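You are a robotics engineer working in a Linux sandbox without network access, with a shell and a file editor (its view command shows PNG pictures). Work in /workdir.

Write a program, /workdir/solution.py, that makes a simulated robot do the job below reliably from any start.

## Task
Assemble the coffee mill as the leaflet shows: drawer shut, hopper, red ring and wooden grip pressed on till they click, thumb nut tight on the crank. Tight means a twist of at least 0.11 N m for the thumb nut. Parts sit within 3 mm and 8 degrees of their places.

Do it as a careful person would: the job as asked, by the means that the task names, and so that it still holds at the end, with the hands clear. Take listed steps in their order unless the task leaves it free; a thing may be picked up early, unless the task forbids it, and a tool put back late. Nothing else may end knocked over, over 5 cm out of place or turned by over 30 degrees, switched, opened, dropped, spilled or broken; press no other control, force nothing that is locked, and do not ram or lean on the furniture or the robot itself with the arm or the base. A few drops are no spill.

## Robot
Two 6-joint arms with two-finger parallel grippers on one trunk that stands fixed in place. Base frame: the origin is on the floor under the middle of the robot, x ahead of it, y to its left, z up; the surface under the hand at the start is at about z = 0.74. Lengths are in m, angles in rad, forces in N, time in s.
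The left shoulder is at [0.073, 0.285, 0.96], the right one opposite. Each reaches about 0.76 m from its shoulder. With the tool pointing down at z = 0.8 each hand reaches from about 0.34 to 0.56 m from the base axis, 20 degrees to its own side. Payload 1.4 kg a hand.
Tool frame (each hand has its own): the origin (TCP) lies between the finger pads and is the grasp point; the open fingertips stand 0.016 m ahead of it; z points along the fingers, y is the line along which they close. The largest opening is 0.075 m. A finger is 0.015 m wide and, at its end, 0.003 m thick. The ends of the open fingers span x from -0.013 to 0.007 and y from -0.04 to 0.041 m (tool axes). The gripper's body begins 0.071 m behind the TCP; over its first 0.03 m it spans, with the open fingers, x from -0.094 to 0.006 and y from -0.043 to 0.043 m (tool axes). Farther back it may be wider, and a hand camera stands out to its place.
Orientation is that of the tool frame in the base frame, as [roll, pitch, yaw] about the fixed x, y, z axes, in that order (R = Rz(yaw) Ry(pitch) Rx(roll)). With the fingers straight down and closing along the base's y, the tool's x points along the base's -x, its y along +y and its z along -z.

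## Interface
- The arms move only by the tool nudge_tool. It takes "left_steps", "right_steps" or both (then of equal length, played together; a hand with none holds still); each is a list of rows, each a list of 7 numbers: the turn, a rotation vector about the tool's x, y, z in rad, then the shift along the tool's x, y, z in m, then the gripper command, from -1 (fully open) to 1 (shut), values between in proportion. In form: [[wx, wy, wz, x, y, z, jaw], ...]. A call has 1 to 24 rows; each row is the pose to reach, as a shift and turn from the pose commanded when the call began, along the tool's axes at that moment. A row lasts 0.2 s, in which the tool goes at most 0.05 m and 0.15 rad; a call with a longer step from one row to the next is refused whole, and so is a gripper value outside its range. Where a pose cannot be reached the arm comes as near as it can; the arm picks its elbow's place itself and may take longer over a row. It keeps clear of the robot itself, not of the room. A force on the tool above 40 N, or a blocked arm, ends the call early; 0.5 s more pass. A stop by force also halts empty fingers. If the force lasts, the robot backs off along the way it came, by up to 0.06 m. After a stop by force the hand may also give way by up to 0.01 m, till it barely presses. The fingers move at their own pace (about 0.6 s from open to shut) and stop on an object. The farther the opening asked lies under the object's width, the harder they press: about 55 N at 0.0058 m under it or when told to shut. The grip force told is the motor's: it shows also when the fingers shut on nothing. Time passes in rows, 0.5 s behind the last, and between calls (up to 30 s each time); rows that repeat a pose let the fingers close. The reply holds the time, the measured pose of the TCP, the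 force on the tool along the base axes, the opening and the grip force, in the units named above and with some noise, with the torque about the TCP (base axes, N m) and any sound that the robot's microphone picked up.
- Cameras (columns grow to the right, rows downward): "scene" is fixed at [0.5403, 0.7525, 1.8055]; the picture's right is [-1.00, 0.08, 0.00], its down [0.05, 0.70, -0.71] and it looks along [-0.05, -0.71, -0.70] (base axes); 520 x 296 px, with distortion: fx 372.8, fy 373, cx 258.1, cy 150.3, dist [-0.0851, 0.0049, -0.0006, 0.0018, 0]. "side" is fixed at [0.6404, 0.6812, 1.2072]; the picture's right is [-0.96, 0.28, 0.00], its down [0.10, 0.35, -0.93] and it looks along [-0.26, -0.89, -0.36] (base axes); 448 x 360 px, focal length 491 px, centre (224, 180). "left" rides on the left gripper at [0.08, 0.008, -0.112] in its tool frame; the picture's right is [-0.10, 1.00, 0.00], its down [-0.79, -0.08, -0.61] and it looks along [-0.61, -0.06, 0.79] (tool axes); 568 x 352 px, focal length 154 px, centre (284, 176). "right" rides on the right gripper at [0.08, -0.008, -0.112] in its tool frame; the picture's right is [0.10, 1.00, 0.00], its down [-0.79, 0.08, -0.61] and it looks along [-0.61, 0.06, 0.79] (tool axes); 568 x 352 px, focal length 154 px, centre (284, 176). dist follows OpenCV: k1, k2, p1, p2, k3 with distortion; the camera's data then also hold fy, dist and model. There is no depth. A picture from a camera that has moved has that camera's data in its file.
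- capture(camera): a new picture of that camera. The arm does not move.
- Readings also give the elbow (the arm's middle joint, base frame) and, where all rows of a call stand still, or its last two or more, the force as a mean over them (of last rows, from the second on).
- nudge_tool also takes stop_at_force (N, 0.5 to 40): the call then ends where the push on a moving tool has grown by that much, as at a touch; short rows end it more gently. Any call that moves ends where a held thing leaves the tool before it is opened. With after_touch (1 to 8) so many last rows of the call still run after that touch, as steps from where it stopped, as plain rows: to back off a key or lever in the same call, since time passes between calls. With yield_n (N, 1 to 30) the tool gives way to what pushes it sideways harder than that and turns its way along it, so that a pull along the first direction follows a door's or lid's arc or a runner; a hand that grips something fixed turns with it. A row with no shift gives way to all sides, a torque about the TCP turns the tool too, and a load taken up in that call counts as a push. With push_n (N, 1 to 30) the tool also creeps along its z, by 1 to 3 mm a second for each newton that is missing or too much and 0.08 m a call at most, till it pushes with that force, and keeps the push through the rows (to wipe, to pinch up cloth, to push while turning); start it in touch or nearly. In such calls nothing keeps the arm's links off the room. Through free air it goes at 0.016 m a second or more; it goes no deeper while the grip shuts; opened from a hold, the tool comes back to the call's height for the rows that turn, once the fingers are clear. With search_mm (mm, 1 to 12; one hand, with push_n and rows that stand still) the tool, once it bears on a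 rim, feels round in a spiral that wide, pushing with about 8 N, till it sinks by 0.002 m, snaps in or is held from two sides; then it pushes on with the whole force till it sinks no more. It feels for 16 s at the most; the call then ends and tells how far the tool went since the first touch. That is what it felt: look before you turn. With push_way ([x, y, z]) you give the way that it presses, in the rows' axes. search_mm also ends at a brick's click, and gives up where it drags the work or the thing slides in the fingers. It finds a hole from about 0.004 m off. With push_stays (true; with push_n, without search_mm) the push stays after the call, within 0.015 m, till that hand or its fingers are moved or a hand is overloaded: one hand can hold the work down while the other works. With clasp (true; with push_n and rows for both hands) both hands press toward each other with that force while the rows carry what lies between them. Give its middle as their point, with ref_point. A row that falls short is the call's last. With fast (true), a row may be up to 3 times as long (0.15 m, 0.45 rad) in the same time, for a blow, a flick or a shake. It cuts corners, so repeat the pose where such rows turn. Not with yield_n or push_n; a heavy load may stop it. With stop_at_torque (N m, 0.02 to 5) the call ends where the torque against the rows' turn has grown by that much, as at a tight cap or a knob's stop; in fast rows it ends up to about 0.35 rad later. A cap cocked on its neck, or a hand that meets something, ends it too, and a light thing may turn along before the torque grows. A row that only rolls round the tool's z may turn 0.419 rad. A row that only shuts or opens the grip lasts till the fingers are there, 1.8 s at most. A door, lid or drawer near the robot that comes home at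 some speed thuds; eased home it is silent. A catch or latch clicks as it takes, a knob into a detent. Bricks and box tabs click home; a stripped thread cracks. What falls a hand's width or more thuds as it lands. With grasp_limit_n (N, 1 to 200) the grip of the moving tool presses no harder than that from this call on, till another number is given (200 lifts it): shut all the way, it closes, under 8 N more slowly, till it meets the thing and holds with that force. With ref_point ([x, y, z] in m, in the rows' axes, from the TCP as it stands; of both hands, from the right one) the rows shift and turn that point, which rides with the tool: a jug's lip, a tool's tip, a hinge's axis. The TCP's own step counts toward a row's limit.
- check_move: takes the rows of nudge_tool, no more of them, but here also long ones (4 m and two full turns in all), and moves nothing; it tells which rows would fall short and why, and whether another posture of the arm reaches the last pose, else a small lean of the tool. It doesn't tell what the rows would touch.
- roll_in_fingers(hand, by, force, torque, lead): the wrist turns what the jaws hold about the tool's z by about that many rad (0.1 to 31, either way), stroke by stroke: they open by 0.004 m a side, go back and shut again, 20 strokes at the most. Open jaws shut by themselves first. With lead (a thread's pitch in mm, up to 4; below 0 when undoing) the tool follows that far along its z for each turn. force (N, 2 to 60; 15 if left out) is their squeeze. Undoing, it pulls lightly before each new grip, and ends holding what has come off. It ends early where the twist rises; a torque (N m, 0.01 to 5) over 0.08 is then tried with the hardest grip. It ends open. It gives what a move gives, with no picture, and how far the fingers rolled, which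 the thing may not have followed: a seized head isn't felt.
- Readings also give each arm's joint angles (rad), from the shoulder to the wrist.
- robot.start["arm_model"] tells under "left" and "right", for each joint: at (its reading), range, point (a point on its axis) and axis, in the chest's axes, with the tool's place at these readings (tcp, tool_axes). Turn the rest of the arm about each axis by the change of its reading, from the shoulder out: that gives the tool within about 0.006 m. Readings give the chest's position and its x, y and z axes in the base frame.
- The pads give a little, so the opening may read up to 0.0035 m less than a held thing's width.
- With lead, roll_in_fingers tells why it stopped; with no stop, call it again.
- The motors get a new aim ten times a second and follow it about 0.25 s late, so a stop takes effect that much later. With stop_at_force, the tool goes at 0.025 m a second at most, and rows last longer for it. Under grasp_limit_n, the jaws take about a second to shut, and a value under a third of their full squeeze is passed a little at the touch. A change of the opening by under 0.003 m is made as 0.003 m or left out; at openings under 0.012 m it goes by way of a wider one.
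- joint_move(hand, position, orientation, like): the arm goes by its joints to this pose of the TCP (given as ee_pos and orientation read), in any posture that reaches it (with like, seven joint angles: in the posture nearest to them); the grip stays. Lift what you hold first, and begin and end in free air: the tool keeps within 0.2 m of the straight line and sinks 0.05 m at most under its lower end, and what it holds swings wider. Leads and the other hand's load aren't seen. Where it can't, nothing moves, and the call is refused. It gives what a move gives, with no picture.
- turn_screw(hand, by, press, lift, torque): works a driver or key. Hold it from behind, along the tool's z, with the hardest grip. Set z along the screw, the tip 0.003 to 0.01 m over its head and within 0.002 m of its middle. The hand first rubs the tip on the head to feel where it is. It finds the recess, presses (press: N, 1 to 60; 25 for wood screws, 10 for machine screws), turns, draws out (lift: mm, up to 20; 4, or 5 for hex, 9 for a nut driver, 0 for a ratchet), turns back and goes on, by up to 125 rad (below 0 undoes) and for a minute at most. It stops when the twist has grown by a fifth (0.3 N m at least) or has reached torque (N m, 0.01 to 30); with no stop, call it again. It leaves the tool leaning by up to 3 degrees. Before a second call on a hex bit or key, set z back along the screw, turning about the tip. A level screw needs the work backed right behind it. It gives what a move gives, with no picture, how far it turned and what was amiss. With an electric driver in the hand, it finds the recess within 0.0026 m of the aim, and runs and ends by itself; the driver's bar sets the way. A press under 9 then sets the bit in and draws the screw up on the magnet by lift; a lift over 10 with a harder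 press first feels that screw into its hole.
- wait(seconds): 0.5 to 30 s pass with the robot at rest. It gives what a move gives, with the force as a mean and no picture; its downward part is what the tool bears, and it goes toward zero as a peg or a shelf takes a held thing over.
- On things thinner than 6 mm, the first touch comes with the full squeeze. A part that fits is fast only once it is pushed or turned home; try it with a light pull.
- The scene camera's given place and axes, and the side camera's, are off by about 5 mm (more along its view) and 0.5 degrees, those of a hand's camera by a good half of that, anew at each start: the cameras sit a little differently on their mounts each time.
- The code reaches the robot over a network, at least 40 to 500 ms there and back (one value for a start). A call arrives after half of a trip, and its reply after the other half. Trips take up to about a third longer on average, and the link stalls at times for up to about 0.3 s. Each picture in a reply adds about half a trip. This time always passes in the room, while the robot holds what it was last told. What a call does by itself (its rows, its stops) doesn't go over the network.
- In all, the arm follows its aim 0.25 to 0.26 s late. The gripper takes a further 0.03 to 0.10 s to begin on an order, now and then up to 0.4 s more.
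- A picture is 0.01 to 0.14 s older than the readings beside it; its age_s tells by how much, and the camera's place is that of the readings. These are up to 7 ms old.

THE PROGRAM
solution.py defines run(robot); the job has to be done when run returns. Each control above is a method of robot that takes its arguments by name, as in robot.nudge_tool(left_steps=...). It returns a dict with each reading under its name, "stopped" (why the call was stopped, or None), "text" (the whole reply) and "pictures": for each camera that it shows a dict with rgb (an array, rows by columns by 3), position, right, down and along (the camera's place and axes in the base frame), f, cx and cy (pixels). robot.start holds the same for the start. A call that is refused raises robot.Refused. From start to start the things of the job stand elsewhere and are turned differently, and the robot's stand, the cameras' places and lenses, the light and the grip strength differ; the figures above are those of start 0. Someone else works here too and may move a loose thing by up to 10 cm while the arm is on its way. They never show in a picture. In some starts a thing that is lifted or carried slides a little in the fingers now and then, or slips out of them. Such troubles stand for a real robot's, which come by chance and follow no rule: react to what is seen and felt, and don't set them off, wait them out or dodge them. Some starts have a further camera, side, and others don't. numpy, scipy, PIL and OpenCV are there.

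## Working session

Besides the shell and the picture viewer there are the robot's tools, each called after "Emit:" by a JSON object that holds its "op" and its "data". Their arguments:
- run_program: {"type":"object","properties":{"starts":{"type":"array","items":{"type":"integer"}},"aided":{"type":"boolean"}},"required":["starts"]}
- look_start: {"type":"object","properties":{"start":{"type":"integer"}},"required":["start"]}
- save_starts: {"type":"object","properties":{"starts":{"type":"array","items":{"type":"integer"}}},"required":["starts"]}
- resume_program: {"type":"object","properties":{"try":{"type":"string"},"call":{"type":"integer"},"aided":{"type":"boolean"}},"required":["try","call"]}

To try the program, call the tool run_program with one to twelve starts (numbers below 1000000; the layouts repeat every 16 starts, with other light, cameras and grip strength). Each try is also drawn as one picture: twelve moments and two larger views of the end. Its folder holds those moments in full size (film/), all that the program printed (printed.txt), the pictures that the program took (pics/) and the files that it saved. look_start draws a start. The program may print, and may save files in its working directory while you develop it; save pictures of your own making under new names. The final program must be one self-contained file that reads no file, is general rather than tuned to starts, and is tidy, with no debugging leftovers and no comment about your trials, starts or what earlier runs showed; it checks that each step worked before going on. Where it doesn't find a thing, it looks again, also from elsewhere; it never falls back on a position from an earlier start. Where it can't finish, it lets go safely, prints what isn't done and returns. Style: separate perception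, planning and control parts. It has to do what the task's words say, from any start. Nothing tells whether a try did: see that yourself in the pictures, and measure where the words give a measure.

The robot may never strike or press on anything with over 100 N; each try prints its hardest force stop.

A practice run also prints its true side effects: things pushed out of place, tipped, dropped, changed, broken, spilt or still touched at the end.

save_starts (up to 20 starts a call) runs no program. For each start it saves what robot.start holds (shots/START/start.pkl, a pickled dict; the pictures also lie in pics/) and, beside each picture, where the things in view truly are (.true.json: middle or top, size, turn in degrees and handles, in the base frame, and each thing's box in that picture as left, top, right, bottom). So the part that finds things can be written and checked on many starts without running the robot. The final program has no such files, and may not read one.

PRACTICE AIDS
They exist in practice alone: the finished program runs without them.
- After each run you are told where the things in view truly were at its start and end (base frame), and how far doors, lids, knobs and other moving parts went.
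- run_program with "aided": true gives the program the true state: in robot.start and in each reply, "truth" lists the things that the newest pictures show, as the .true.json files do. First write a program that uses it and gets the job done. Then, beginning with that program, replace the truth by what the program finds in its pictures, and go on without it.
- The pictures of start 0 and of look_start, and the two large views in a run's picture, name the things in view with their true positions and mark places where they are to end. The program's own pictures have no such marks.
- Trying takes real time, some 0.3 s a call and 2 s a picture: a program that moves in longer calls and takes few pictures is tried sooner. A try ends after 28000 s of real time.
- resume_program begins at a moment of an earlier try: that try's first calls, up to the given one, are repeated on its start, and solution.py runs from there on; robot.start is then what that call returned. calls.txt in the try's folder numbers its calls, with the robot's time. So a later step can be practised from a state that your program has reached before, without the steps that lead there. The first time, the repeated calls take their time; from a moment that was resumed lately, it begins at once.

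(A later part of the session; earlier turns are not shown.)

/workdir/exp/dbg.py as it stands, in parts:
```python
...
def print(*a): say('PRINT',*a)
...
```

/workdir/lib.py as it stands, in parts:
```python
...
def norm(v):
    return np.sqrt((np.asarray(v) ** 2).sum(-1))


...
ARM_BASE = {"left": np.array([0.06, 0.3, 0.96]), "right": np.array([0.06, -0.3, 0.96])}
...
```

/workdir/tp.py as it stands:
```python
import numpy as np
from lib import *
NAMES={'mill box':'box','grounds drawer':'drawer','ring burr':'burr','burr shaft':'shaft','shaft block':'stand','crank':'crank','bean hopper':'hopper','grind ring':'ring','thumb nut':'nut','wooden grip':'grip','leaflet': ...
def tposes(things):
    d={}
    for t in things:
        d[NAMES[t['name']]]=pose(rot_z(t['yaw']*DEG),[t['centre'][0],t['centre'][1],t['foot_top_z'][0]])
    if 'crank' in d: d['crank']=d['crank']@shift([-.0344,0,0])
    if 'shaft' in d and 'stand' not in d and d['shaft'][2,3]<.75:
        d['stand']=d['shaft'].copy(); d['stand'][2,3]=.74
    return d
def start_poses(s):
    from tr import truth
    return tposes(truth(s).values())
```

```bash
cd /workdir && cat src/h_assembly.py
```

```text
# ======================================================================================
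# Assembly
# ======================================================================================

# Where a part ends on its base (mm), the turns (degrees) in which it fits, the heights above
# its seat (mm) at which it is brought into line, and whether it is pressed on till it clicks.
Seat = namedtuple("Seat", "base point turns stops clicks")
SEATS = {
    "burr": Seat("box", (0, 0, 84.4), ALONG_X, (17,), False),
    "shaft": Seat("box", (0, 0, 58), ALL_ROUND[::2], (54, 32), False),
    "hopper": Seat("box", (0, 0, 84.4), ALONG_X, (108, 60), True),
    "ring": Seat("shaft", (0, 0, 88), ALL_ROUND, (42,), True),
    "crank": Seat("shaft", (0, 0, 101.5), ALONG_X + ALONG_Y, (27,), False),
    "nut": Seat("shaft", (0, 0, 111.5), ALL_ROUND, (16.5,), False),
    "grip": Seat("crank", (CRANK_LENGTH, 0, 10.1), ALL_ROUND, (19,), True),
}
DRAWER_HOME, DRAWER_KNOB = np.array([0, -20.5, 9.8]) * MM, np.array([0, -65, 30]) * MM
THREAD_START, THREAD_PITCH, STROKE = 5.5 * MM, 0.8 * MM, 210 * DEG
SNUG, SEATING_TWIST, TIGHT, VERY_TIGHT = 0.07, 0.11, 0.2, 0.23
SQUARE_ASKEW = 19 * DEG
GRIP_AND_CRANK = 46.5 * MM


class Wrench:
    """Work on the shaft: one hand turns it from above, the other holds the crank back and feels the twist."""

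    def __init__(self, handler):
        self.handler, self.world, self.planner = handler, handler.world, handler.planner
        hub = self.hub()
        for hand in HANDS[::-1]:
            self.backstop = self.planner.backstop(OTHER[hand], hub)
            if self.backstop is not None and self.planner.reaches_over(hand, hub + 55 * MM * UP):
                break
        else:
            raise NoWay("the nut's place is out of reach")
        self.arm, self.other = handler.arms[hand], handler.arms[OTHER[hand]]
        self.first = bearing(hand, hub) + STROKE / 2
        self.heading, self.height = self.first, 0.0
        self.unloaded = None

    def hub(self):
        return apply(self.world.pose("shaft"), np.array(SEATS["crank"].point) * MM)

    def axis(self, height):
        """The point of the shaft's axis that far above the nut's seat."""
        return apply(self.world.pose("shaft"), np.array(SEATS["nut"].point) * MM) + height * UP

    def tools(self, headings):
        return pose(tool_axes(headings, 0.0), self.axis(self.height + 19 * MM))

    def come_to(self, arm, opening, target, before):
        """Brings a hand to a pose at the mill, with a look from the pose before it."""
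        self.handler.travel(arm, arm.joints_for(before), opening)
        arm.settle(before, 2 * MM, 1)
        on_box = inv(self.world.pose("box")) @ target
        self.handler.look(*HANDS)
        target = self.world.pose("box") @ on_box
        arm.slide(target, 5 * MM)
        arm.settle(target, MM)
        return target

    def block(self):
        self.come_to(self.other, 4 * MM, self.backstop, raised(self.backstop, LIFT))
        self.unloaded = self.other.tool[:3, 3]

    def come_to_nut(self):
        self.heading = self.first
        self.come_to(self.arm, 44 * MM, self.tools(self.first), raised(self.tools(self.first), LIFT))

    def twist(self):
        """The clockwise twist on the crank (N m), from how far it pushes the soft arm aside."""
        way = np.cross(unit((self.unloaded - self.axis(0)) * [1, 1, 0]), UP)
        return (self.other.tool[:3, 3] - self.unloaded) @ way / self.other.compliance(way) * CRANK_LENGTH * MM

    def turn_to(self, heading, force=0.0):
        arm, fast = self.arm, abs(heading - self.heading) > 3
        headings = np.linspace(self.heading, heading, int(abs(heading - self.heading) / (0.31 if fast else 0.1)) + 3)
        self.heading = heading
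        arm.play([arm.aim, *arm.leading_aims(self.tools(headings[1:]), -force * UP)], fast)

    def regrip(self, tolerance=1.2 * MM):
        self.arm.set_jaw(36 * MM)
        self.turn_to(self.first)
        self.arm.settle(self.tools(self.first), tolerance, 2)

    def run_down(self):
        """Long strokes with fingers that slip when the nut is snug."""
        for stroke in range(22):
            self.arm.set_jaw(0, 8 if stroke < 2 else 16)
            self.turn_to(self.first - STROKE, 1.5 if stroke == 0 else 0)
            snug = stroke > 1 and self.twist() > SNUG
            self.height = max(self.height - THREAD_PITCH * STROKE / (2 * np.pi), 0)
            self.regrip(2.5 * MM)
            if snug:
                return
        raise Setback("the nut doesn't come to a seat")

    def tighten(self):
        """Short turns with the full grip, till the twist has risen by the asked amount over what friction takes."""
        self.arm.open_to(0)
        twists = []
        for _ in range(100):
            if self.heading < self.first - STROKE + 7 * DEG:
                self.regrip()
                self.arm.open_to(0)
            self.turn_to(self.heading - 6 * DEG)
            twists.append(max([self.twist(), *twists]))
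            if twists[-1] > max(TIGHT, twists[-7:][0] + SEATING_TWIST) or twists[-4:][0] > VERY_TIGHT:
                self.turn_to(self.heading + 6 * DEG)
                self.arm.open_to(44 * MM)
                return
        raise Setback("the nut doesn't get tight")

    def find_crank(self):
        """The crank's direction, wherever it has been turned to."""
        world, lookout = self.world, self.handler.lookout
        world.forget("crank")
        world.loosen("box", spread(3, 0, 0, 2))
        try:
            views = self.handler.look(*HANDS)
        finally:
            world.put("crank", shift(self.hub()), np.ones(6), world.things["box"])
        place = lookout.finder.best_turn("crank", views, np.arange(0, 360, 5) * DEG, UP)
        world.put("crank", place, spread(0.5, 0.5, 1, 4), world.things["box"])
        if world.follow(views).get("crank", 0) < WELL_SEEN:
            raise Setback("the crank can't be made out")
        return yaw_of(world.pose("crank"))

    def pinch(self):
        """Squeezes the wooden grip and the crank's end together, so that nothing levers on the shaft."""
        middle = apply(self.world.pose("crank"), [CRANK_LENGTH * MM, 0, GRIP_AND_CRANK / 2])
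        target = self.planner.pinch(self.other.hand, middle)
        self.come_to(self.other, FULL_OPENING, target, target @ BACK_OFF)
        self.other.set_jaw(0, 40)
        self.other.play([self.other.aim] * 8)
        if abs(self.other.opening - GRIP_AND_CRANK) > 6 * MM:
            raise Setback("the fingers didn't get the wooden grip")

    def centre_square(self):
        """Tightening leaves the square askew in the crank's hole. Turns it back by the ring, which is fast on the shaft."""
        arm, hold = self.arm, self.planner.ring_hold(self.arm.hand)
        hold = self.come_to(arm, 46 * MM, hold, raised(hold, LIFT))
        arm.open_to(0)

        def lead():
            to_end = self.other.tool[:3, 3] - (arm.tool @ ON_RING)[:3, 3]
            return np.arctan2(arm.tool[1, 1], arm.tool[0, 1]) - np.arctan2(to_end[1], to_end[0])

        start = lead()
        for turn in np.arange(3, 37, 3) * DEG:
            arm.slide(twisted(hold @ ON_RING, np.r_[0, 0, 0, turn * UP]) @ inv(ON_RING), 3 * MM)
            if wrap(lead() - start) > SQUARE_ASKEW - 1.5 * DEG:
                break
        arm.open_to(46 * MM)
        arm.slide(raised(arm.tool, LIFT))

    def point_crank(self):
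        """Turns shaft and crank clockwise by the nut, till the crank points as in the leaflet."""
        self.handler.park(self.other)
        self.come_to_nut()
        for _ in range(7):
            turn = (self.find_crank() - yaw_of(self.world.pose("box")) + 2.5 * DEG) % (2 * np.pi) - 2.5 * DEG
            if turn < 2.5 * DEG:
                return self.arm.slide(raised(self.arm.tool, LIFT))
            self.regrip()
            self.arm.set_jaw(0, 16)
            self.turn_to(self.first - min(turn if turn < 20 * DEG else turn - 6 * DEG, 170 * DEG))
            self.arm.open_to(44 * MM)
        raise Setback("the crank doesn't point the right way")


class Assembly:
    """The steps of the leaflet. Each checks its result, and can be begun again after a setback."""

    def __init__(self, handler):
        self.handler, self.world, self.planner = handler, handler.world, handler.planner
        self.site = self.wrench = None
        self.grip_clicked = False

    def steps(self):
        """What is to be done, the part that it needs, and how."""
        fits = [("fit the " + name, name, functools.partial(self.fit, name)) for name in ("burr", "shaft", "hopper", "ring", "crank")]
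        return [("stand the box ready", "box", self.stand_box), ("shut the drawer", "drawer", self.fit_drawer), *fits,
                ("tighten the nut", "nut", self.fit_nut), ("put the grip on", "grip", self.fit_grip),
                ("press the grip home", "box", self.press_grip), ("point the crank", "box", lambda: self.wrench.point_crank())]

    def stand_box(self):
        """Stands the box where both hands reach over it."""
        for _ in range(8):
            if self.site is not None and norm(difference(self.world.pose("box"), self.site) * [1, 1, 1, 0, 0, 0.1]) < 0.025:
                return
            plan, in_way = self.planner.site()
            if in_way and not self.world.holder("box"):
                name = self.handler.held.name if self.handler.held else in_way[0]
                self.handler.move(name, self.planner.stopover(name, None, [(room, plan.goal) for room in rooms_against(name)]))
            else:
                self.free_hands_for("box")
                self.handler.move("box", plan)
                self.site = plan.goal
        raise Setback("no room for the box")

    def free_hands_for(self, name):
        held = self.handler.held
        if held and held.name != name:
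            self.handler.move(held.name, self.planner.stopover(held.name))

    def offset(self, name, base, point):
        """Where a part is from a point of its base, along the base's axes."""
        return (inv(self.world.pose(base)) @ self.world.pose(name))[:3, 3] - point

    def fit_drawer(self):
        if "drawer" not in self.world.group("box"):
            self.stand_box()
            self.start_drawer()
        self.shut_drawer()

    def start_drawer(self):
        handler, world = self.handler, self.world

        def place(out, above=0.0):
            nose_down = rot_x(-0.015 if out > 85 * MM else 0)
            return world.pose("box") @ pose(nose_down, DRAWER_HOME + [0, -out, above])

        handler.fetch("drawer", (world.pose("box") @ DRAWER_MOUTH)[None], LIFT)
        arm = handler.held.arm
        handler.carry(place(114 * MM, 15 * MM))
        handler.align(lambda: place(109 * MM, 6 * MM), 3 * MM)
        handler.align(lambda: place(98.5 * MM, 5 * MM), MM)
        arm.slide(handler.tool_for(place(95.5 * MM, -MM)), 2 * MM)
        force, swing = world.pose("box")[:3, 1] - UP, np.array([2 * MM, 0, 0, 0, 0.03, 0.01])
        if handler.insert(place, 46 * MM, force, swing, (0, 59 * MM, 0)) > 55 * MM:
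            arm.slide(handler.tool_for(place(112 * MM, 2 * MM)), 3 * MM)
            raise Setback("the drawer sticks")
        arm.bear(0)
        handler.release(world.pose("drawer"), spread(1.5, 3, 3, 2), "box")

    def shut_drawer(self):
        handler, world = self.handler, self.world
        hand, R = self.planner.poke(world.pose("box"), apply(world.pose("box"), DRAWER_HOME + DRAWER_KNOB))
        arm = handler.arms[hand]

        def at_knob(out, above=0.0):
            return pose(R, apply(world.pose("box"), DRAWER_HOME + DRAWER_KNOB + [0, -out, above]))

        handler.park(handler.arms[OTHER[hand]])
        arm.open_to(0)
        for force in (4, 7, 10):
            before = 14 * MM - self.offset("drawer", "box", DRAWER_HOME)[1]
            handler.travel(arm, arm.joints_for(at_knob(before, 45 * MM)))
            arm.slide(at_knob(before))
            arm.settle(at_knob(before), 1.5 * MM)
            arm.slide(at_knob(8 * MM), 4 * MM)
            arm.slide(at_knob(0), MM)
            arm.push(arm.joints_for(at_knob(0)), force * world.pose("box")[:3, 1])
            pushed = world.pose("box") @ shift((inv(world.pose("box")) @ arm.tool)[1, 3] * np.eye(3)[1])
            arm.slide(at_knob(25 * MM, 5 * MM))
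            arm.slide(at_knob(25 * MM, 50 * MM))
            world.loosen("box", spread(1.5, 0, 0, 1))
            world.put("drawer", pushed @ shift([0, -DRAWER_KNOB[1], DRAWER_HOME[2]]), spread(1.5, 0.5, 0.5, 0.5),
                      world.things["box"])
            handler.look(*HANDS)
            if self.offset("drawer", "box", DRAWER_HOME)[1] > -1.5 * MM:
                return
        raise Setback("the drawer isn't shut")

    def seat_poses(self, name):
        seat = SEATS[name]
        return pose(rot_z(np.array(seat.turns) * DEG), np.array(seat.point) * MM)

    def fit(self, name):
        if name not in self.world.group("box"):
            self.put_on(name)
        self.check_seated(name)

    def put_on(self, name):
        handler, world, seat = self.handler, self.world, SEATS[name]
        mill, stops = world.group("box"), np.array(seat.stops) * MM
        if name == "burr":
            self.stand_box()
        choices = self.seat_poses(name)
        home = choices[handler.fetch(name, world.pose(seat.base) @ choices, stops[0] + 14 * MM, mill)]
        arm = handler.held.arm

        def place(height):
            T = world.pose(seat.base) @ raised(home, height)
            if name == "hopper" and height > 20 * MM:
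                T[:2, 3] = apply(world.pose("shaft"), [0, 0, 0.12])[:2]
            return T

        handler.carry(place(stops[0] + 14 * MM))
        meeting = apply(place(stops[-1]), [0, 0, 30 * MM if name in ("hopper", "shaft") else 0])
        handler.watch(meeting, [name, *mill], [place(height) for height in (0, 0.05, 0.1)])
        for height in stops[:-1]:
            handler.align(functools.partial(place, height), 2 * MM, OTHER[arm.hand])
            arm.slide(handler.tool_for(place(stops[-1] + 2 * MM)), 5 * MM)
        handler.align(functools.partial(place, stops[-1]), 0.6 * MM, OTHER[arm.hand])
        if name == "grip" and handler.lookout.matches.get("crank", 0) < WELL_SEEN:
            raise Setback("the crank has turned away")
        arm.heard = ""
        swing = np.array([2.5 * MM, 2.5 * MM, 0, 0, 0, 0.18 if name == "crank" else 0.025])
        left = handler.insert(place, (1.5 if seat.clicks else 0.5) * MM, -1.5 * UP, swing)
        if left > (5 if seat.clicks else 2.5) * MM or seat.clicks and name != "grip" and not arm.press_home():
            arm.slide(handler.tool_for(place(stops[0])), 4 * MM)
            raise Setback("the %s doesn't go home" % name)
        arm.bear(0)
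        self.grip_clicked = name == "grip" and "snap" in arm.heard
        turned = difference(world.pose(name), place(0)) * [0, 0, 0, 0, 0, 1]
        sigma = spread(0.5, 0.7, 5 if name == "crank" else 0.7, 2)
        handler.release(twisted(place(0), turned), sigma, "crank" if name == "grip" else "box", 50 * MM)

    def check_seated(self, name):
        self.world.loosen("box", spread(0.5, 0, 0, 0.3))
        self.handler.look(*HANDS)
        if self.handler.lookout.matches.get(name, 1) < 0.3:
            self.handler.write_off(name)
            raise Setback("the %s isn't on its seat" % name)

    def fit_nut(self):
        handler, world = self.handler, self.world
        self.wrench = wrench = Wrench(handler)
        if "nut" in world.group("box"):
            handler.park(wrench.arm)
            wrench.block()
            wrench.height = max((world.pose("nut")[:3, 3] - wrench.axis(0))[2], 0)
            wrench.come_to_nut()
        else:
            self.start_nut()
        wrench.run_down()
        wrench.tighten()
        world.put("nut", shift(wrench.axis(0)), spread(0.4, 1.5, 0.5, 1), world.things["box"])
        wrench.find_crank()
        if self.offset("nut", "shaft", np.array(SEATS["nut"].point) * MM)[2] > 2.5 * MM:
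            raise Setback("the nut isn't down")
        for arm in (wrench.arm, wrench.other):
            arm.slide(raised(arm.tool, LIFT))

    def start_nut(self):
        handler, world, wrench = self.handler, self.world, self.wrench
        handler.fetch("nut", world.pose("shaft") @ self.seat_poses("nut"), 28 * MM, world.group("box"), [wrench.arm.hand])

        def place(height):
            T = shift(wrench.axis(height))
            return T @ pose(rot_z(wrench.first + np.pi - yaw_of(handler.tool_for(T))))

        handler.park(wrench.arm)
        wrench.block()
        handler.carry(place(28 * MM))
        handler.align(functools.partial(place, SEATS["nut"].stops[0] * MM), 0.6 * MM, wrench.other.hand)
        swing = np.array([1.5 * MM, 1.5 * MM, 0, 0, 0, 0])
        if handler.insert(place, THREAD_START + 0.5 * MM, -UP, swing) > THREAD_START + 2.5 * MM:
            raise Setback("the nut doesn't go over the shaft's end")
        world.put("nut", world.pose("nut"), spread(0.3, 3, 0.3, 1), world.things["box"])
        handler.held, wrench.arm.load, wrench.height = None, 0.0, THREAD_START

    def fit_grip(self):
        if self.handler.lookout.matches.get("crank", 1) < WELL_SEEN:
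            self.wrench.find_crank()
        if "grip" not in self.world.group("box"):
            self.world.loosen("crank", spread(0, 0, 0, 5))
            self.put_on("grip")
        self.world.loosen("crank", spread(0, 0, 0, 3))
        self.check_seated("grip")

    def press_grip(self):
        wrench, holder = self.wrench, self.wrench.other
        self.handler.park(wrench.arm)
        holder.heard = ""
        try:
            wrench.pinch()
        finally:
            self.grip_clicked |= "snap" in holder.heard
        if not self.grip_clicked:
            raise Setback("the grip hasn't clicked")
        wrench.centre_square()
        holder.open_to(FULL_OPENING)
        holder.slide(holder.tool @ BACK_OFF)


ATTEMPTS = 8


def attempt(handler, task, part, step, troubles):
    """Tries one step till it has worked; tells whether it has."""
    for count in range(ATTEMPTS):
        try:
            if count:
                handler.recover()
            handler.find_missing()
            if not handler.world.known >= {part, "box"}:
                raise Setback("not found: " + ", ".join(handler.world.missing()))
            step()
            return True
        except troubles as trouble:
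            print("Setback in trying to %s: %s" % (task, trouble))
    return False


def let_go(handler, troubles):
    """Sets down what is held and takes the hands away."""
    for count in range(3):
        with contextlib.suppress(*troubles):
            if count or handler.held:
                handler.recover()
            if handler.held:
                handler.move(handler.held.name, handler.planner.stopover(handler.held.name))
            for arm in handler.arms.values():
                handler.park(arm)
            return


def run(robot):
    troubles = (Setback, robot.Refused)
    handler = Handler(robot)
    to_do = Assembly(handler).steps()
    handler.take_stock()
    while to_do and attempt(handler, *to_do[0], troubles):
        del to_do[0]
    let_go(handler, troubles)
    print("Not done: " + ", ".join(task for task, _, _ in to_do) if to_do else "The mill is assembled.")
```

```bash
cd /workdir && cat exp/dbg.py; cat dry.py; cat dryall.sh; cat o.sh
```

```text
# ---------------------------------------------------------------- development shim
import pickle, builtins, time, traceback, copy
np.set_printoptions(precision=1, suppress=True, linewidth=200)
NAMES={'mill box':'box','grounds drawer':'drawer','ring burr':'burr','burr shaft':'shaft','shaft block':'stand','crank':'crank','bean hopper':'hopper','grind ring':'ring','thumb nut':'nut','wooden grip':'grip','leaflet':'leaflet'}
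PER={'stand':90,'hopper':180,'burr':180,'ring':1,'nut':1,'grip':1,'shaft':90}
_out=[]
def say(*a):
    if not _out: _out.append(open('out.txt','w'))
    builtins.print('%3d'%len(Spy.log),*a,file=_out[0],flush=True)
def print(*a): say('PRINT',*a)
def extra_text(r):
    return ' / '.join(l for l in r['text'].split('\n') if not l.startswith(('time','left_','right_','chest','taken','left joints allow','right joints allow')))
class Abort(BaseException): pass
class Spy:
    t0=None; limit=1300
    log=[]; truth={}; world=None; handler=None
    def __init__(s,robot):
        Spy.t0=time.time()
        try:
            import signal
            def stop(*a): raise Abort('alarm')
            signal.signal(signal.SIGALRM,stop); signal.alarm(3900)
        except Exception as e: say('no alarm',e)
        s.robot=robot; s.start=robot.start; s.Refused=robot.Refused; s.note(robot.start)
    def note(s,r):
        for t in r.get('truth') or []: Spy.truth[NAMES.get(t['name'],t['name'])]=t
    def __getattr__(s,name):
        def call(**k):
            if len(Spy.log)>Spy.limit or time.time()-Spy.t0>3600: raise Abort('budget')
            r=getattr(s.robot,name)(**k); s.note(r)
            e={a:b for a,b in r.items() if a!='pictures'}
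            e['pictures']={c:{**p,'rgb':cv2.imencode('.png',p['rgb'])[1]} for c,p in (r.get('pictures') or {}).items()}
            Spy.log.append(dict(call=name,args=k,reply=e,world=snapshot() if name=='capture' else None))
            if extra_text(r): say('   >>',extra_text(r)[:300])
            return r
        return call
    def dump(s):
        say('wall %.0f cpu %.0f'%(time.time()-Spy.t0,time.process_time()))
        w=Spy.world
        pickle.dump(dict(start=dict(s.start),log=Spy.log,table=np.packbits(w.table),fix=[b.pose for b in w.fixtures],marks=MARKS),open('log.pkl','wb'))
MARKS={}
def snapshot():
    w=Spy.world
    return None if w is None else dict(frames=[(None if f.parent is None else w.frames.index(f.parent),f.value) for f in w.frames],cov=w.cov.copy(),known=set(w.known),q={h:w.links[h].q for h in HANDS},opening=dict(w.opening))
def versus(name):
    world=Spy.world
    if name not in Spy.truth: return name
    t=Spy.truth[name]; T=world.pose(name); c=apply(T,SHAPES[name].middle)
    return '%s e-t %s yaw %.0f tilt %.0f/%s foot %.0f'%(name,(c-t['centre'])*1e3,wrap(yaw_of(T)-t['yaw']*DEG,PER.get(name,360)*DEG)/DEG,lean_of(T)/DEG,t['tilt'],(t['foot_top_z'][0]-TABLE_Z)*1e3)
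def describe(name,p):
    T=p.goal@p.grasp.tool
    return f"{name} {p.hand} cost {p.cost:.1f} tilt {np.degrees(np.arctan2(-T[2,0],-T[2,2])):.0f} width {p.grasp.width*1e3:.0f} from {Spy.world.pose(name)[:2,3]*1e3} goal {p.goal[:3,3]*1e3} yaw {np.degrees(yaw_of(p.goal)):.0f}"
def hook(cls,method,before=None,after=None):
    f=getattr(cls,method)
    def g(s,*a,**k):
        if before: before(s,*a)
        r=f(s,*a,**k)
        if after: after(s,r,*a)
        return r
    setattr(cls,method,g)
def tru():
    t=Spy.truth
    if 'nut' not in t or 'shaft' not in t: return ''
    return 'nutz %.0f c %.0f s-c %.0f n-s %.0f tilt %s box %s %s'%(t['nut']['foot_top_z'][0]*1e3-740,t['crank']['yaw'],wrap(t['shaft']['yaw']-t['crank']['yaw'],90),wrap(t['nut']['yaw']-t['shaft']['yaw'],360),t['crank']['tilt'],t['box']['centre'][:2],t['box']['yaw'])
def verdict():
    t=Spy.truth
    if len(t)<9: return ''
    b=t['box']; R=rot_z(b['yaw']*DEG); o=[]
    for n in ('drawer','burr','shaft','hopper','ring','crank','nut','grip'):
        p=(np.array(t[n]['centre'])-b['centre'])@R*1e3
        o.append('%s %.0f,%.0f,%.0f/%.0f/%s'%(n[:2],p[0],p[1],t[n]['foot_top_z'][0]*1e3-740,wrap(t[n]['yaw']-b['yaw'],PER.get(n,360)),t[n]['tilt']))
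    return ' '.join(o)
def _init(s,r,*a): Spy.world=s.world; Spy.handler=s
hook(Handler,'__init__',after=_init)
def _look(s,r,*c):
    bad=' '.join('%s %.2f'%(k,v) for k,v in s.matches.items() if v<.55)
    if bad: say('  look',*c,bad)
hook(Lookout,'look',after=_look)
hook(Lookout,'try_find',after=lambda s,r,n,v,f: say('  find','%.2f col %.2f'%(r,f.score),len(v),versus(n)) if len(Spy.log)>45 or r<.7 else None)
hook(Lookout,'take_stock',after=lambda s,r,v: say('STOCK missing',s.world.missing(),len(s.world.fixtures),'box yaw',versus('box')))
hook(Handler,'pick',before=lambda s,n,p: say('PICK',describe(n,p)),after=lambda s,r,n,p: say('  lifted w %.1f'%(s.held.arm.opening*1e3),versus(n)))
hook(Handler,'align',after=lambda s,r,target,*a: say('  aligned',difference(s.world.pose(s.held.name),target())[:3]*1e3,versus(s.held.name),versus('box')[:26]))
hook(Handler,'insert',after=lambda s,r,*a: say('  inserted left %.1f'%(r*1e3),versus(s.held.name)))
hook(Assembly,'check_seated',after=lambda s,r,n: say('SEATED',versus(n),'match %.2f'%s.handler.lookout.matches.get(n,-1),s.offset(n,'box',0)*1e3))
hook(Assembly,'shut_drawer',after=lambda s,r: say('SHUT',versus('drawer'),s.offset('drawer','box',DRAWER_HOME)*1e3))
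hook(Wrench,'twist',after=lambda s,r: say('    twist %.3f Mz %.2f'%(r,s.world.readings[s.arm.hand+'_wrist_torque'][2]),tru()))
hook(Wrench,'find_crank',after=lambda s,r: say('    crank %.1f'%(r/DEG),tru()))
for m in ('run_down','tighten','pinch','centre_square','point_crank'): hook(Wrench,m,after=lambda s,r,*a,m=m: say(' ',m,s.arm.hand,'w %.1f'%(s.other.opening*1e3),tru()))
_attempt=attempt
def attempt(handler,name,*a):
    MARKS[name]=dict(snapshot(),call=len(Spy.log),arms={h:(a.aim,a.droop,a.jaw) for h,a in handler.arms.items()})
    if name==STOP_AT: raise Abort('stop at')
    return _attempt(handler,name,*a)
STOP_AT=None
_run=run
def run(robot):
    spy=Spy(robot)
    try: _run(spy)
    except BaseException: say(traceback.format_exc())
    say('VERDICT',verdict()); spy.dump()
import sys,pickle,numpy as np
import solution as S
from tp import start_poses
class Fake:
    Refused=RuntimeError
    def __init__(s,n):
        s.start=pickle.load(open(f'shots/{n%16}/start.pkl','rb')); s.state={k:v for k,v in s.start.items() if k!='pictures'}; s.state.update(text='',stopped=None)
        s.cmd={h:S.read_pose(s.start,h) for h in S.HANDS}; s.width=.02
    def nudge_tool(s,**k):
        for h in S.HANDS:
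            if h+'_steps' in k:
                r=k[h+'_steps'][-1]; T=s.cmd[h]=s.cmd[h]@S.pose(S.rot_exp(r[:3]),r[3:6])
                s.state.update({h+'_ee_pos':T[:3,3],h+'_orientation':S.Rotation.from_matrix(T[:3,:3]).as_euler('xyz'),h+'_grip_width':.0375*(1-r[6]) if r[6]<1 else s.width})
        return dict(s.state)
n=int(sys.argv[1]); fake=Fake(n)
def stock(s,*a):
    w=s.world
    for nm,T in start_poses(n%16).items():
        if nm in S.SHAPES: w.put(nm,T,S.spread(1,1,1,1))
    w.put('shaft',w.pose('shaft'),S.spread(1,1,1,1),w.things['stand'])
    import os
    f=f'v/world{n%16+16}.pkl'
    if os.path.exists(f):
        d=pickle.load(open(f,'rb')); w.table=d['table']; w.fixtures=[S.Body(S.LEAFLET,T,None) for T in d['fix']]
S.Lookout.take_stock=stock; S.Lookout.shoot=lambda *a:[]; S.Lookout.look=lambda *a:[]; S.STIFFNESS*=1e4; S.FRICTION_LAG*=1e-3
S.hook(S.Handler,'pick',before=lambda s,nm,p:setattr(fake,'width',p.grasp.width))
S.hook(S.Assembly,'shut_drawer',before=lambda s:setattr(fake,'width',0))
S.Wrench.twist=lambda s:1
def fc(s):
    T=s.world.pose('crank'); d=(s.backstop-T)[:2,3]; a=np.arctan2(d[1],d[0])+.22
    if 'grip' in s.world.group('box'): a=S.yaw_of(s.world.pose('box'))
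    s.world.put('crank',S.pose(S.rot_z(a),T[:3,3]),np.ones(6),s.world.things['box']); s.handler.lookout.matches={'crank':1}; return a
S.Arm.press_home=lambda s:True
def pb(s): fake.width=.047; s.other.heard='snap'
S.hook(S.Wrench,'pinch',before=pb)
S.Wrench.find_crank=fc
S._out.append(open(f'v/dry{n}.txt','w')); S.Spy.dump=lambda s:S.say('cpu',S.time.process_time())
S.run(fake)
#!/bin/bash
export OMP_NUM_THREADS=1
L=${@:-$(seq 0 15)}
echo $L | tr ' ' '\n' | xargs -P2 -I{} timeout 250 python3 dry.py {}
for n in $L; do echo "$n: $(grep 'PICK' v/dry$n.txt | awk '{printf "%s-%s%s ", substr($3,1,2), substr($4,1,1), $6}') $(grep 'PICK box' v/dry$n.txt | sed 's/.*goal//') $(tail -1 v/dry$n.txt | cut -c1-12)"; grep "Setback\|Error\|Not done" v/dry$n.txt | cut -c5-120 | uniq -c; done
#!/bin/bash
# o.sh RUNGLOB [from-call] [to-call]: compact out.txt ; X=regex to drop
for d in runs/$1; do echo "== $d"; grep -v '^    [a-z~^]\|^  File\|Traceback' $d/out.txt | grep -v "${X:-^$}" | awk -v a=${2:-0} -v b=${3:-99999} '($1+0>=a && $1+0<=b) || $1+0==0' | sed 's/  */ /g; s/ e-t / /g; s/\[ /[/g; s/ \]/]/g; s/PRINT //; s/Setback with/!!/' | uniq | cut -c1-${W:-150}; done
```

```bash
cd /workdir && cat v/dry4.txt | cut -c1-170 | head -40; echo; cat v/dry2.txt | cut -c1-170 | tail -22
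```

```text
 12 PICK box left cost 0.9 tilt 30 width 55 from [530.  -3.] goal [320.  25. 740.] yaw 180
 18   lifted w 54.8 box
 24 PICK drawer left cost 0.3 tilt 6 width 12 from [447. 186.] goal [320. 160. 751.] yaw -180
 31   lifted w 11.6 drawer
 33   aligned [-0.  0.  0.] drawer box
 34   aligned [-0.  0.  0.] drawer box
 40   inserted left 43.0 drawer
 51 SHUT drawer [-0.  0.  0.]
 51 PICK burr left cost 0.0 tilt 12 width 38 from [460. 307.] goal [320.   25.  824.4] yaw -180
 58   lifted w 37.6 burr
 62   aligned [0. 0. 0.] burr box
 64   inserted left -2.5 burr
 67 SEATED burr match -1.00 [-0.  -0.  84.4]
 67 PICK shaft left cost 0.7 tilt 30 width 8 from [614. 134.] goal [320.  25. 798.] yaw -150
 75   lifted w 8.0 shaft
 78   aligned [ 0. -0.  0.] shaft box
 80   aligned [-0.  0.  0.] shaft box
 83   inserted left -2.5 shaft
 86 SEATED shaft match -1.00 [ 0. -0. 58.]
 86 PICK hopper right cost 1.8 tilt 18 width 17 from [ 577. -263.] goal [ 540. -150.  740.] yaw 180
 94   lifted w 17.4 hopper
100 PICK hopper right cost 0.5 tilt 24 width 17 from [ 540. -150.] goal [320.   25.  824.4] yaw -180
106   lifted w 17.4 hopper
109   aligned [0. 0. 0.] hopper box
111   aligned [0. 0. 0.] hopper box
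116   inserted left -0.0 hopper
119 SEATED hopper match -1.00 [-0.  -0.  84.4]
119 PICK ring left cost 0.9 tilt 6 width 29 from [354. -82.] goal [320.  25. 886.] yaw 135
127   lifted w 29.0 ring
130   aligned [-0.  0. -0.] ring box
134   inserted left -1.5 ring
137 SEATED ring match -1.00 [ -0.  -0. 146.]
137 PICK crank right cost 0.3 tilt 12 width 11 from [ 449.5 -265.1] goal [320.   25.  899.5] yaw -150
146   lifted w 11.4 crank
150   aligned [-0. -0. -0.] crank box
153   inserted left -2.5 crank
156 SEATED crank match -1.00 [ -0.   -0.  159.5]
156 PRINT Setback in trying to tighten the nut: the nut is out of reach
159 PRINT Setback in trying to tighten the nut: the nut is out of reach
161 PRINT Setback in trying to tighten the nut: the nut is out of reach

192 PRINT Setback in trying to put the grip on: no free path for the right arm
195 PICK grip right cost 1.0 tilt 0 width 30 from [348.  86.] goal [480. -90. 740.] yaw -150
196 PRINT Setback in trying to put the grip on: no free path for the right arm
198 PICK grip right cost 1.0 tilt 0 width 30 from [348.  86.] goal [ 450. -150.  740.] yaw -90
199 PRINT Setback in trying to put the grip on: no free path for the right arm
201 PICK grip right cost 1.0 tilt 0 width 30 from [348.  86.] goal [ 420. -150.  740.] yaw -90
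202 PRINT Setback in trying to put the grip on: no free path for the right arm
204 PICK grip right cost 1.1 tilt 0 width 30 from [348.  86.] goal [ 480. -180.  740.] yaw -120
205 PRINT Setback in trying to put the grip on: no free path for the right arm
207 PICK grip left cost 1.1 tilt 48 width 30 from [348.  86.] goal [480. 120. 740.] yaw 60
216   lifted w 29.8 grip
222 PICK grip left cost 0.0 tilt 12 width 30 from [480. 120.] goal [304.3  45.  909.6] yaw 41
228   lifted w 29.8 grip
231   aligned [-0.  0. -0.] grip box
233   inserted left -1.5 grip
236 SEATED grip match -1.00 [ 22.3  66.5 169.6]
241   pinch right w 47.0 
253   centre_square right w 47.0 
260   point_crank right w 75.0 
262 PRINT The mill is assembled.
262 VERDICT 
262 cpu 98.057059592
```

```bash
cd /workdir && cat src/b_shapes.py; sed -n 1,60p src/a_geometry.py
```

```text
# ======================================================================================
# Geometry: the things and the hands (origin in the middle of the foot, z up)
# ======================================================================================

CRANK_LENGTH = 70.1
SHAPES = {
    "box": Shape(
        block(63.7, 63.7, (0.5, 9.8), WALNUT, 2.3),
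        block((-54, -33.2), 54, (9.8, 72), CHERRY, 0.5),
        block((33.2, 54), 54, (9.8, 72), CHERRY, 0.5),
        block(33.2, 54, (50.3, 72), CHERRY),
        block(33.2, (45, 54), (9.8, 50.3), CHERRY),
        block(58, 58, (72, 84.4), LID, 2.3),
        Lathe([(19.9, 84.4), (27.4, 84.4), (27.4, 95.9), (19.9, 95.9)], IRON, slot=11)),
    "drawer": Shape(
        block((-31.7, -28.3), (-32.8, 59.2), (0, 39.6), BEECH, 0.5),
        block((28.3, 31.7), (-32.8, 59.2), (0, 39.6), BEECH, 0.5),
        block(28.3, (55.5, 59.2), (0, 39.6), BEECH, 0.5),
        block(28.3, (-32.8, -29.4), (0, 39.6), BEECH, 0.5),
        block(28.3, (-29.4, 55.5), (0, 4.5), BEECH),
        block(38.3, (-41, -32.8), (0.3, 45.4), WALNUT, 1),
        Lathe([(0, -59.8), (7.3, -59.8), (8.6, -57.5), (8.6, -52.4), (3.7, -48.9), (3.7, -41), (0, -41)],
              BRASS, (0, 0, 24.9), rot_x(-np.pi / 2))),
    "burr": Shape(
        Lathe([(13.6, 0.5), (18.8, 0.5), (18.8, 19.9), (13.6, 19.9)], STEEL),
        Lathe([(0, 0.5), (13.6, 0.5), (13.6, 19.9), (12.5, 1), (0, 1)], IRON),
        block((-25.6, -18), 3.9, (0.5, 9.6), STEEL),
        block((18, 25.6), 3.9, (0.5, 9.6), STEEL)),
    "shaft": Shape(
        drum(3.9, (0, 19.2), STEEL),
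        Lathe([(0, 19.2), (12.2, 19.2), (4.9, 46.1), (0, 46.1)], IRON),
        drum(3.9, (46.1, 99.8), STEEL),
        block(2.6, 2.6, (99.8, 110.5), STEEL),
        Lathe([(0, 110.5), (2.2, 110.5), (2.2, 121.5), (1.5, 123.4), (0, 123.4)], STEEL)),
    "stand": Shape(block(27.3, 27.3, (0.5, 24.1), WALNUT, 2.3)),
    "hopper": Shape(
        Lathe([(0, 0.5), (30.7, 0.5), (29.6, 20.6), (45.8, 51.5), (42.6, 52.6), (14, 24), (0, 24)], BRASS),
        block(44.5, 4.6, (51.8, 56.2), IRON),
        drum(8.8, (48, 61.1), IRON)),
    "ring": Shape(Lathe([(4.3, 0.3), (14.9, 0.3), (14.9, 13), (4.3, 13)], RED)),
    "crank": Shape(
        drum(9, (0.3, 10), IRON),
        drum(7.8, (0.3, 10), IRON, (CRANK_LENGTH, 0, 0)),
        block((0, CRANK_LENGTH), 5.6, (3.7, 8.6), IRON),
        drum(2.9, (10, 23.5), STEEL, (CRANK_LENGTH, 0, 0))),
    "nut": Shape(Lathe([(0, 0.3), (11.8, 0.3), (11.8, 11.6), (9.9, 16.5), (5, 18.6), (0, 19)], BRASS)),
    "grip": Shape(Lathe([(0, 0.3), (10.8, 0.3), (10.8, 15.7), (14.8, 24), (13.9, 31), (6, 36.3), (0, 36)], CHERRY)),
}
WEIGHT = {"box": 8.6, "drawer": 0.6, "burr": 0.8, "shaft": 0.7, "hopper": 1.5, "ring": 0.1, "crank": 0.5, "nut": 0.4,
          "grip": 0.1}
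TOPPLED = {"shaft": 95.6 * DEG, "hopper": 73.5 * DEG, "grip": 80.5 * DEG, "ring": 90 * DEG, "nut": 90 * DEG,
           "burr": 90 * DEG}
ROUND, TWO_ENDED = ("shaft", "ring", "nut", "grip"), ("burr", "hopper")
SHAFT_IN_STAND = shift([0, 0, 5 * MM])


def resting(name, lean=0.0, spin=0.0):
    """The pose in which a thing rests on a plane, with its middle over the origin."""
    shape, R = SHAPES[name], rot_y(lean)
    return pose(R @ rot_z(spin), -np.r_[(R @ shape.middle)[:2], (shape.corners @ R[2]).min() if lean else 0])


def settled(name, T):
    """The pose that a thing takes when it is let go on the table at T."""
    lean = TOPPLED[name] if lean_of(T) > np.pi / 4 else 0.0
    R = rot_exp(unit(np.cross(UP, T[:3, 2])) * (lean - lean_of(T))) @ T[:3, :3]
    return pose(R, [*T[:2, 3], TABLE_Z + resting(name, lean)[2, 3]])


# The leaflet leans back from its lower edge. Its pictures: to the right and up from the middle of that edge.
LEAFLET_SLOPE = rot_x(62 * DEG)
LEAFLET = Shape(Hull([(x, y, z) for x in (-215, 215) for y, z in ((-5, 0), (140, 272), (195, 0))], TABLE))
LEAFLET_PICTURES = [[(-153, 220), (-52, 219), (49, 206), (149, 209)], [(-150, 122), (-50, 111), (51, 120), (157, 104)],
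                    [(-176, 25), (-23, 38), (124, 49)]]

# Cross-sections of a finger: z, then x of its front and back, then y of its inside and outside.
FINGER_SECTIONS = [(16, 5.5, -3, 0.4, 3.1), (0, 5.9, -13.7, -0.4, 5.3), (-20, 7.4, -31.3, 0.8, 9.6),
                   (-42, 6.7, -48.8, 1.7, 19.8), (-58, 8.3, -76, 2.3, 24.3)]


def finger_shape(side):
    rims = [[(x, side * y, z) for x in (front, back) for y in ys] for z, front, back, *ys in FINGER_SECTIONS]
    return Shape(*[Hull(a + b, FINGER) for a, b in zip(rims, rims[1:])],
                 block((-93, 7), (side * 3, side * 24), (-70, -57), ROBOT))


FINGERS = {side: finger_shape(side) for side in (-1, 1)}
PALM = Shape(block((-96, 2), 46, (-94, -66), ROBOT), drum(33, (-200, -94), ROBOT, (-44, 0, 0)),
             block((-92, -70), 20, (-115, -94), ROBOT))
HAND_CAMERA = Shape(block((-15, 85), 14, (-134, -122), ROBOT), block((80, 109), 22, (-143, -114), ROBOT))
WRIST_MOTORS = Shape(block((-35, 108), 40, (-35, 90), ROBOT))
LIMB = Shape(drum(45, (-40, 295), ROBOT))
TRUNK = Shape(block((-100, 150), 430, (810, 900), ROBOT), drum(35, (900, 1500), ROBOT),
              drum(55, (900, 1010), ROBOT, (60, 300, 0)), drum(55, (900, 1010), ROBOT, (60, -300, 0)))


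def hand_shapes(tool, opening):
    """Both fingers, the palm and the camera, for one or many tool poses."""
    half = np.multiply.outer(opening, [0, 0.5, 0])
    return [(shape, tool @ shift(side * half)) for side, shape in FINGERS.items()] + [(PALM, tool), (HAND_CAMERA, tool)]


"""Assembles the coffee mill in the leaflet's order.

Drawer, ring burr, burr shaft, hopper, red ring, crank, thumb nut, wooden grip.

Geometry    poses, the arms' kinematics, solids and the shapes of the parts
Perception  finds the parts by colour, follows them by their outlines, calibrates the arms
Planning    grasps, places, viewpoints and paths that are in reach and touch nothing
Control     moves the soft arms exactly and presses with a known force
Assembly    the steps of the job, each with its check
"""
import contextlib
import functools
import itertools
from collections import namedtuple

import cv2
import numpy as np
from scipy.sparse.csgraph import dijkstra
from scipy.spatial import ConvexHull
from scipy.spatial.transform import Rotation

# ======================================================================================
# Geometry: poses
# ======================================================================================

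MM, DEG = 0.001, np.pi / 180
UP = np.array([0.0, 0.0, 1.0])
TABLE_Z = 0.74


def rot_axis(axis, angle):
    angle = np.asarray(angle, float)
    i, j = (axis + 1) % 3, (axis + 2) % 3
    R = np.zeros(angle.shape + (3, 3))
    R[..., axis, axis] = 1
    R[..., i, i] = R[..., j, j] = np.cos(angle)
    R[..., j, i] = np.sin(angle)
    R[..., i, j] = -R[..., j, i]
    return R


def rot_x(angle):
    return rot_axis(0, angle)


def rot_y(angle):
    return rot_axis(1, angle)


def rot_z(angle):
    return rot_axis(2, angle)


def rot_exp(w):
    return cv2.Rodrigues(np.array(w, float))[0]


def rot_log(R):
    return Rotation.from_matrix(R).as_rotvec()
```

```bash
cd /workdir && python3 - <<'E'
from tp import start_poses
import numpy as np
import lib as S
np.set_printoptions(precision=0,suppress=True,linewidth=200)
for n in range(16):
    P=start_poses(n)
    print(n,' '.join('%s%s/%d'%(k[:2],str(T[:2,3]*1e3).replace(' ','').replace('.',','),min(np.linalg.norm(T[:2,3]-S.ARM_BASE[h][:2]) for h in S.HANDS)*1e3) for k,T in P.items() if k in S.GRIPS))
E
sed -n 60,230p src/a_geometry.py
```

```text
0 bo[486,-109,]/466 dr[597,-206,]/545 bu[668,31,]/664 sh[693,-119,]/658 cr[320,-223,]/271 ho[396,-322,]/336 ri[390,-604,]/448 nu[426,-441,]/392 gr[379,-536,]/396
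1 bo[549,94,]/530 dr[624,373,]/568 bu[397,391,]/349 sh[503,229,]/448 cr[552,-135,]/518 ho[399,238,]/344 ri[682,218,]/627 nu[497,-124,]/471 gr[367,121,]/355
2 bo[567,-13,]/582 dr[462,350,]/405 bu[410,167,]/374 sh[625,359,]/568 cr[506,96,]/490 ho[526,-308,]/466 ri[516,232,]/461 nu[400,24,]/437 gr[348,86,]/358
3 bo[625,231,]/569 dr[351,198,]/308 bu[456,451,]/423 sh[583,477,]/552 cr[347,43,]/385 ho[759,-63,]/738 ri[525,369,]/470 nu[537,-51,]/538 gr[513,-191,]/465
4 bo[530,-3,]/555 dr[447,186,]/403 bu[460,307,]/400 sh[614,134,]/578 cr[449,-265,]/391 ho[577,-263,]/518 ri[354,-82,]/366 nu[745,-330,]/685 gr[417,23,]/451
5 bo[532,43,]/537 dr[517,198,]/468 bu[330,-8,]/397 sh[527,306,]/467 cr[516,-255,]/458 ho[628,-89,]/605 ri[642,105,]/613 nu[380,-208,]/332 gr[415,-97,]/408
6 bo[517,-78,]/508 dr[460,73,]/459 bu[652,258,]/593 sh[657,110,]/626 cr[353,-30,]/398 ho[609,-220,]/554 ri[323,-196,]/282 nu[483,-330,]/424 gr[563,-362,]/506
7 bo[494,-118,]/470 dr[769,-125,]/730 bu[665,-245,]/607 sh[669,-43,]/661 cr[536,-278,]/476 ho[338,-380,]/289 ri[450,-273,]/390 nu[464,-548,]/474 gr[560,-416,]/513
8 bo[637,136,]/599 dr[378,170,]/343 bu[417,397,]/369 sh[670,292,]/610 cr[387,-38,]/419 ho[515,-42,]/523 ri[509,159,]/470 nu[609,-173,]/563 gr[391,-120,]/376
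9 bo[539,9,]/560 dr[502,298,]/442 bu[671,34,]/666 sh[522,175,]/478 cr[583,-339,]/524 ho[515,-228,]/460 ri[348,-22,]/400 nu[537,-352,]/479 gr[334,-178,]/299
10 bo[560,-125,]/529 dr[548,47,]/549 bu[454,274,]/394 sh[571,180,]/524 cr[306,-261,]/248 ho[367,-149,]/342 ri[427,-292,]/367 nu[493,-253,]/435 gr[598,-326,]/538
11 bo[611,-13,]/621 dr[356,-156,]/329 bu[412,-5,]/459 sh[508,209,]/457 cr[477,-71,]/475 ho[538,-374,]/483 ri[719,-283,]/659 nu[386,-245,]/330 gr[507,-215,]/455
12 bo[530,-340,]/471 dr[630,26,]/632 bu[509,126,]/481 sh[621,165,]/577 cr[291,-100,]/305 ho[491,-39,]/503 ri[459,-160,]/422 nu[616,-162,]/572 gr[713,-134,]/673
13 bo[519,110,]/496 dr[340,264,]/282 bu[583,235,]/527 sh[637,408,]/587 cr[403,142,]/377 ho[668,123,]/633 ri[643,-56,]/632 nu[507,-69,]/503 gr[361,35,]/401
14 bo[596,-13,]/608 dr[491,134,]/461 bu[401,303,]/341 sh[620,284,]/560 cr[505,-254,]/447 ho[601,-246,]/543 ri[371,29,]/412 nu[362,-150,]/337 gr[450,35,]/471
15 bo[603,-235,]/546 dr[463,-74,]/462 bu[688,-12,]/690 sh[745,-158,]/699 cr[478,-537,]/480 ho[431,-291,]/371 ri[351,-154,]/325 nu[388,-393,]/340 gr[563,-357,]/506


def pose(R=None, p=(0, 0, 0)):
    """One 4 x 4 pose, or a stack of them."""
    R, p = np.eye(3) if R is None else R, np.asarray(p, float)
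    T = np.zeros(np.broadcast_shapes(R.shape[:-2], p.shape[:-1]) + (4, 4))
    T[..., :3, :3], T[..., :3, 3], T[..., 3, 3] = R, p, 1
    return T


def shift(p):
    return pose(None, p)


def inv(T):
    R = np.swapaxes(T[..., :3, :3], -1, -2)
    return pose(R, -(R @ T[..., :3, 3:])[..., 0])


def apply(T, points):
    """Points moved by a pose; a stack of poses gives a stack of point sets."""
    if T.ndim == 2:
        return np.asarray(points) @ T[:3, :3].T + T[:3, 3]
    return points @ np.swapaxes(T[..., :3, :3], -1, -2) + T[..., None, :3, 3]


def twisted(T, step):
    """The pose shifted by step[:3] and turned about its own origin by step[3:]."""
    return pose(rot_exp(step[3:]) @ T[:3, :3], T[:3, 3] + step[:3])


def difference(T, start):
    """The step with which `twisted` brings `start` to `T`."""
    return np.r_[T[:3, 3] - start[:3, 3], rot_log(T[:3, :3] @ start[:3, :3].T)]


def norm(v):
    return np.sqrt((np.asarray(v) ** 2).sum(-1))


def unit(v):
    return v / (norm(v)[..., None] + 1e-12)


def wrap(angle, period=2 * np.pi):
    return (angle + period / 2) % period - period / 2


def yaw_of(T):
    return np.arctan2(T[..., 1, 0], T[..., 0, 0])


def lean_of(T):
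    return np.arccos(np.clip(T[..., 2, 2], -1, 1))


def spin_of(T):
    """How far a toppled thing is rolled about its own axis."""
    return np.arctan2(T[2, 1], -T[2, 0]) if lean_of(T) > np.pi / 4 else 0.0


def grid(*axes):
    """All combinations of the values, one flat array for each axis."""
    return [a.ravel() for a in np.meshgrid(*axes, indexing="ij")]


def batches(items, size):
    return np.array_split(items, -(-len(items) // size)) if len(items) else []


# ======================================================================================
# Geometry: the arms
# ======================================================================================

HANDS = ("left", "right")
OTHER = {"left": "right", "right": "left"}
SIDE = {"left": -1.0, "right": 1.0}
ARM_BASE = {"left": np.array([0.06, 0.3, 0.96]), "right": np.array([0.06, -0.3, 0.96])}
SHOULDER, UPPER_ARM, FOREARM, WRIST = 0.02, 0.264, 0.25224, 0.074
FOREARM_BEND = 0.24017
WRIST_TO_TCP = np.array([0.044, 0.0, 0.1663])
TOOL_AT_ZERO = np.array([[0.0, 0, 1], [0, 1, 0], [-1, 0, 0]])
JOINT_LOW = np.array([-1.9, -0.9, 0.44, -1.536, 0.2, -2.059])
JOINT_HIGH = np.array([1.9, 2.059, 2.8, 1.536, 2.94, 2.059])
LEAST_BEND, STRETCH_RESERVE = 0.32, np.array([0, 0, 0.12, 0, 0, 0])
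FULL_OPENING = 0.075


def chain(hand, q):
    """Shoulder, elbow and wrist places, and the tool pose, for one or many joint vectors."""
    s, q = SIDE[hand], np.moveaxis(q, -1, 0)
    turn, slope = rot_z(s * q[0]), q[1] + q[2] - np.pi / 2
    shoulder = ARM_BASE[hand] + SHOULDER * turn[..., 0]
    elbow = shoulder + UPPER_ARM * (turn @ rot_y(q[1]))[..., 2]
    wrist = pose(turn @ rot_y(slope + q[3]), elbow + FOREARM * (turn @ rot_y(slope - FOREARM_BEND))[..., 0])
    R = rot_z(-s * (q[4] - np.pi / 2)) @ rot_x(s * q[5]) @ TOOL_AT_ZERO
    return shoulder, elbow, wrist, wrist @ pose(R, R @ WRIST_TO_TCP + [WRIST, 0, 0])


def forward(hand, q):
    return chain(hand, q)[3]


def inverse(hand, T, least_bend=LEAST_BEND):
    """Joint angles for one or many tool poses; toward a pose that is too far the arm is stretched out."""
    s = SIDE[hand]
    w = T[..., :3, 3] - T[..., :3, :3] @ WRIST_TO_TCP - ARM_BASE[hand]
    turn = np.arctan2(w[..., 1], w[..., 0])
    M = rot_z(-turn) @ T[..., :3, :3] @ TOOL_AT_ZERO.T
    pitch = np.arctan2(-M[..., 2, 0], M[..., 0, 0])
    swing = np.arcsin(np.clip(M[..., 1, 0], -1, 1))
    roll = np.arctan2(-M[..., 1, 2], M[..., 1, 1])
    r, z = norm(w[..., :2]) - SHOULDER - WRIST * np.cos(pitch), w[..., 2] + WRIST * np.sin(pitch)
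    cosine = (r * r + z * z - UPPER_ARM ** 2 - FOREARM ** 2) / (2 * UPPER_ARM * FOREARM)
    bend = np.arccos(np.clip(cosine, -1, np.cos(least_bend)))
    lift = np.arctan2(r, z) - np.arctan2(FOREARM * np.sin(bend), UPPER_ARM + FOREARM * np.cos(bend))
    elbow = bend + FOREARM_BEND
    return np.stack([s * turn, lift, elbow, pitch - lift - elbow + np.pi / 2, np.pi / 2 - s * swing, s * roll], -1)


def joint_room(q):
    """How far the joints are from the nearest end of their ranges."""
    return np.minimum(q - JOINT_LOW - STRETCH_RESERVE, JOINT_HIGH - q).min(-1)


def jacobian(hand, q):
    T = forward(hand, q + 1e-6 * np.eye(7, 6, -1))
    return np.c_[T[1:, :3, 3] - T[0, :3, 3], rot_log(T[1:, :3, :3] @ T[0, :3, :3].T)].T * 1e6


def tool_axes(heading, tilt):
    """Fingers that lean from straight down toward `heading` and close level."""
    return rot_z(heading) @ rot_y(np.pi / 2 - np.asarray(tilt)) @ TOOL_AT_ZERO


def bearing(hand, point):
    to = np.asarray(point)[..., :2] - ARM_BASE[hand][:2]
    return np.arctan2(to[..., 1], to[..., 0])


# ======================================================================================
# Geometry: solids (given in mm)
# ======================================================================================

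TABLE, WALNUT, CHERRY, BEECH, IRON, STEEL, BRASS, RED, FINGER, ROBOT, LID = range(11)
EDGE_STEP, FEELER_STEP = 1.5 * MM, 9 * MM


def spaced(length, step=EDGE_STEP):
    count = max(1, int(round(length / step)))
    return (np.arange(count) + 0.5) / count


def bounding_ball(points):
    middle = (points.min(0) + points.max(0)) / 2
    return middle, norm(points - middle).max() + MM


class Hull:
    """The convex solid round some corners; `bevel` is the radius of its rounded edges."""

    def __init__(self, corners, material, bevel=0.0):
        self.material, self.bevel, self.round = material, bevel * MM, False
        self.corners = v = np.asarray(corners, float) * MM
        hull = ConvexHull(v)
        faces = hull.equations
        self.planes = faces[np.unique(faces.round(6) + 0.0, axis=0, return_index=True)[1]]
        rows, self.feelers = [], list(v)
        for f, near in enumerate(hull.neighbors):
            for g in near[(near > f) & (faces[near, :3] @ faces[f, :3] < 0.99999)]:
                a, b = v[np.intersect1d(hull.simplices[f], hull.simplices[g])]
```

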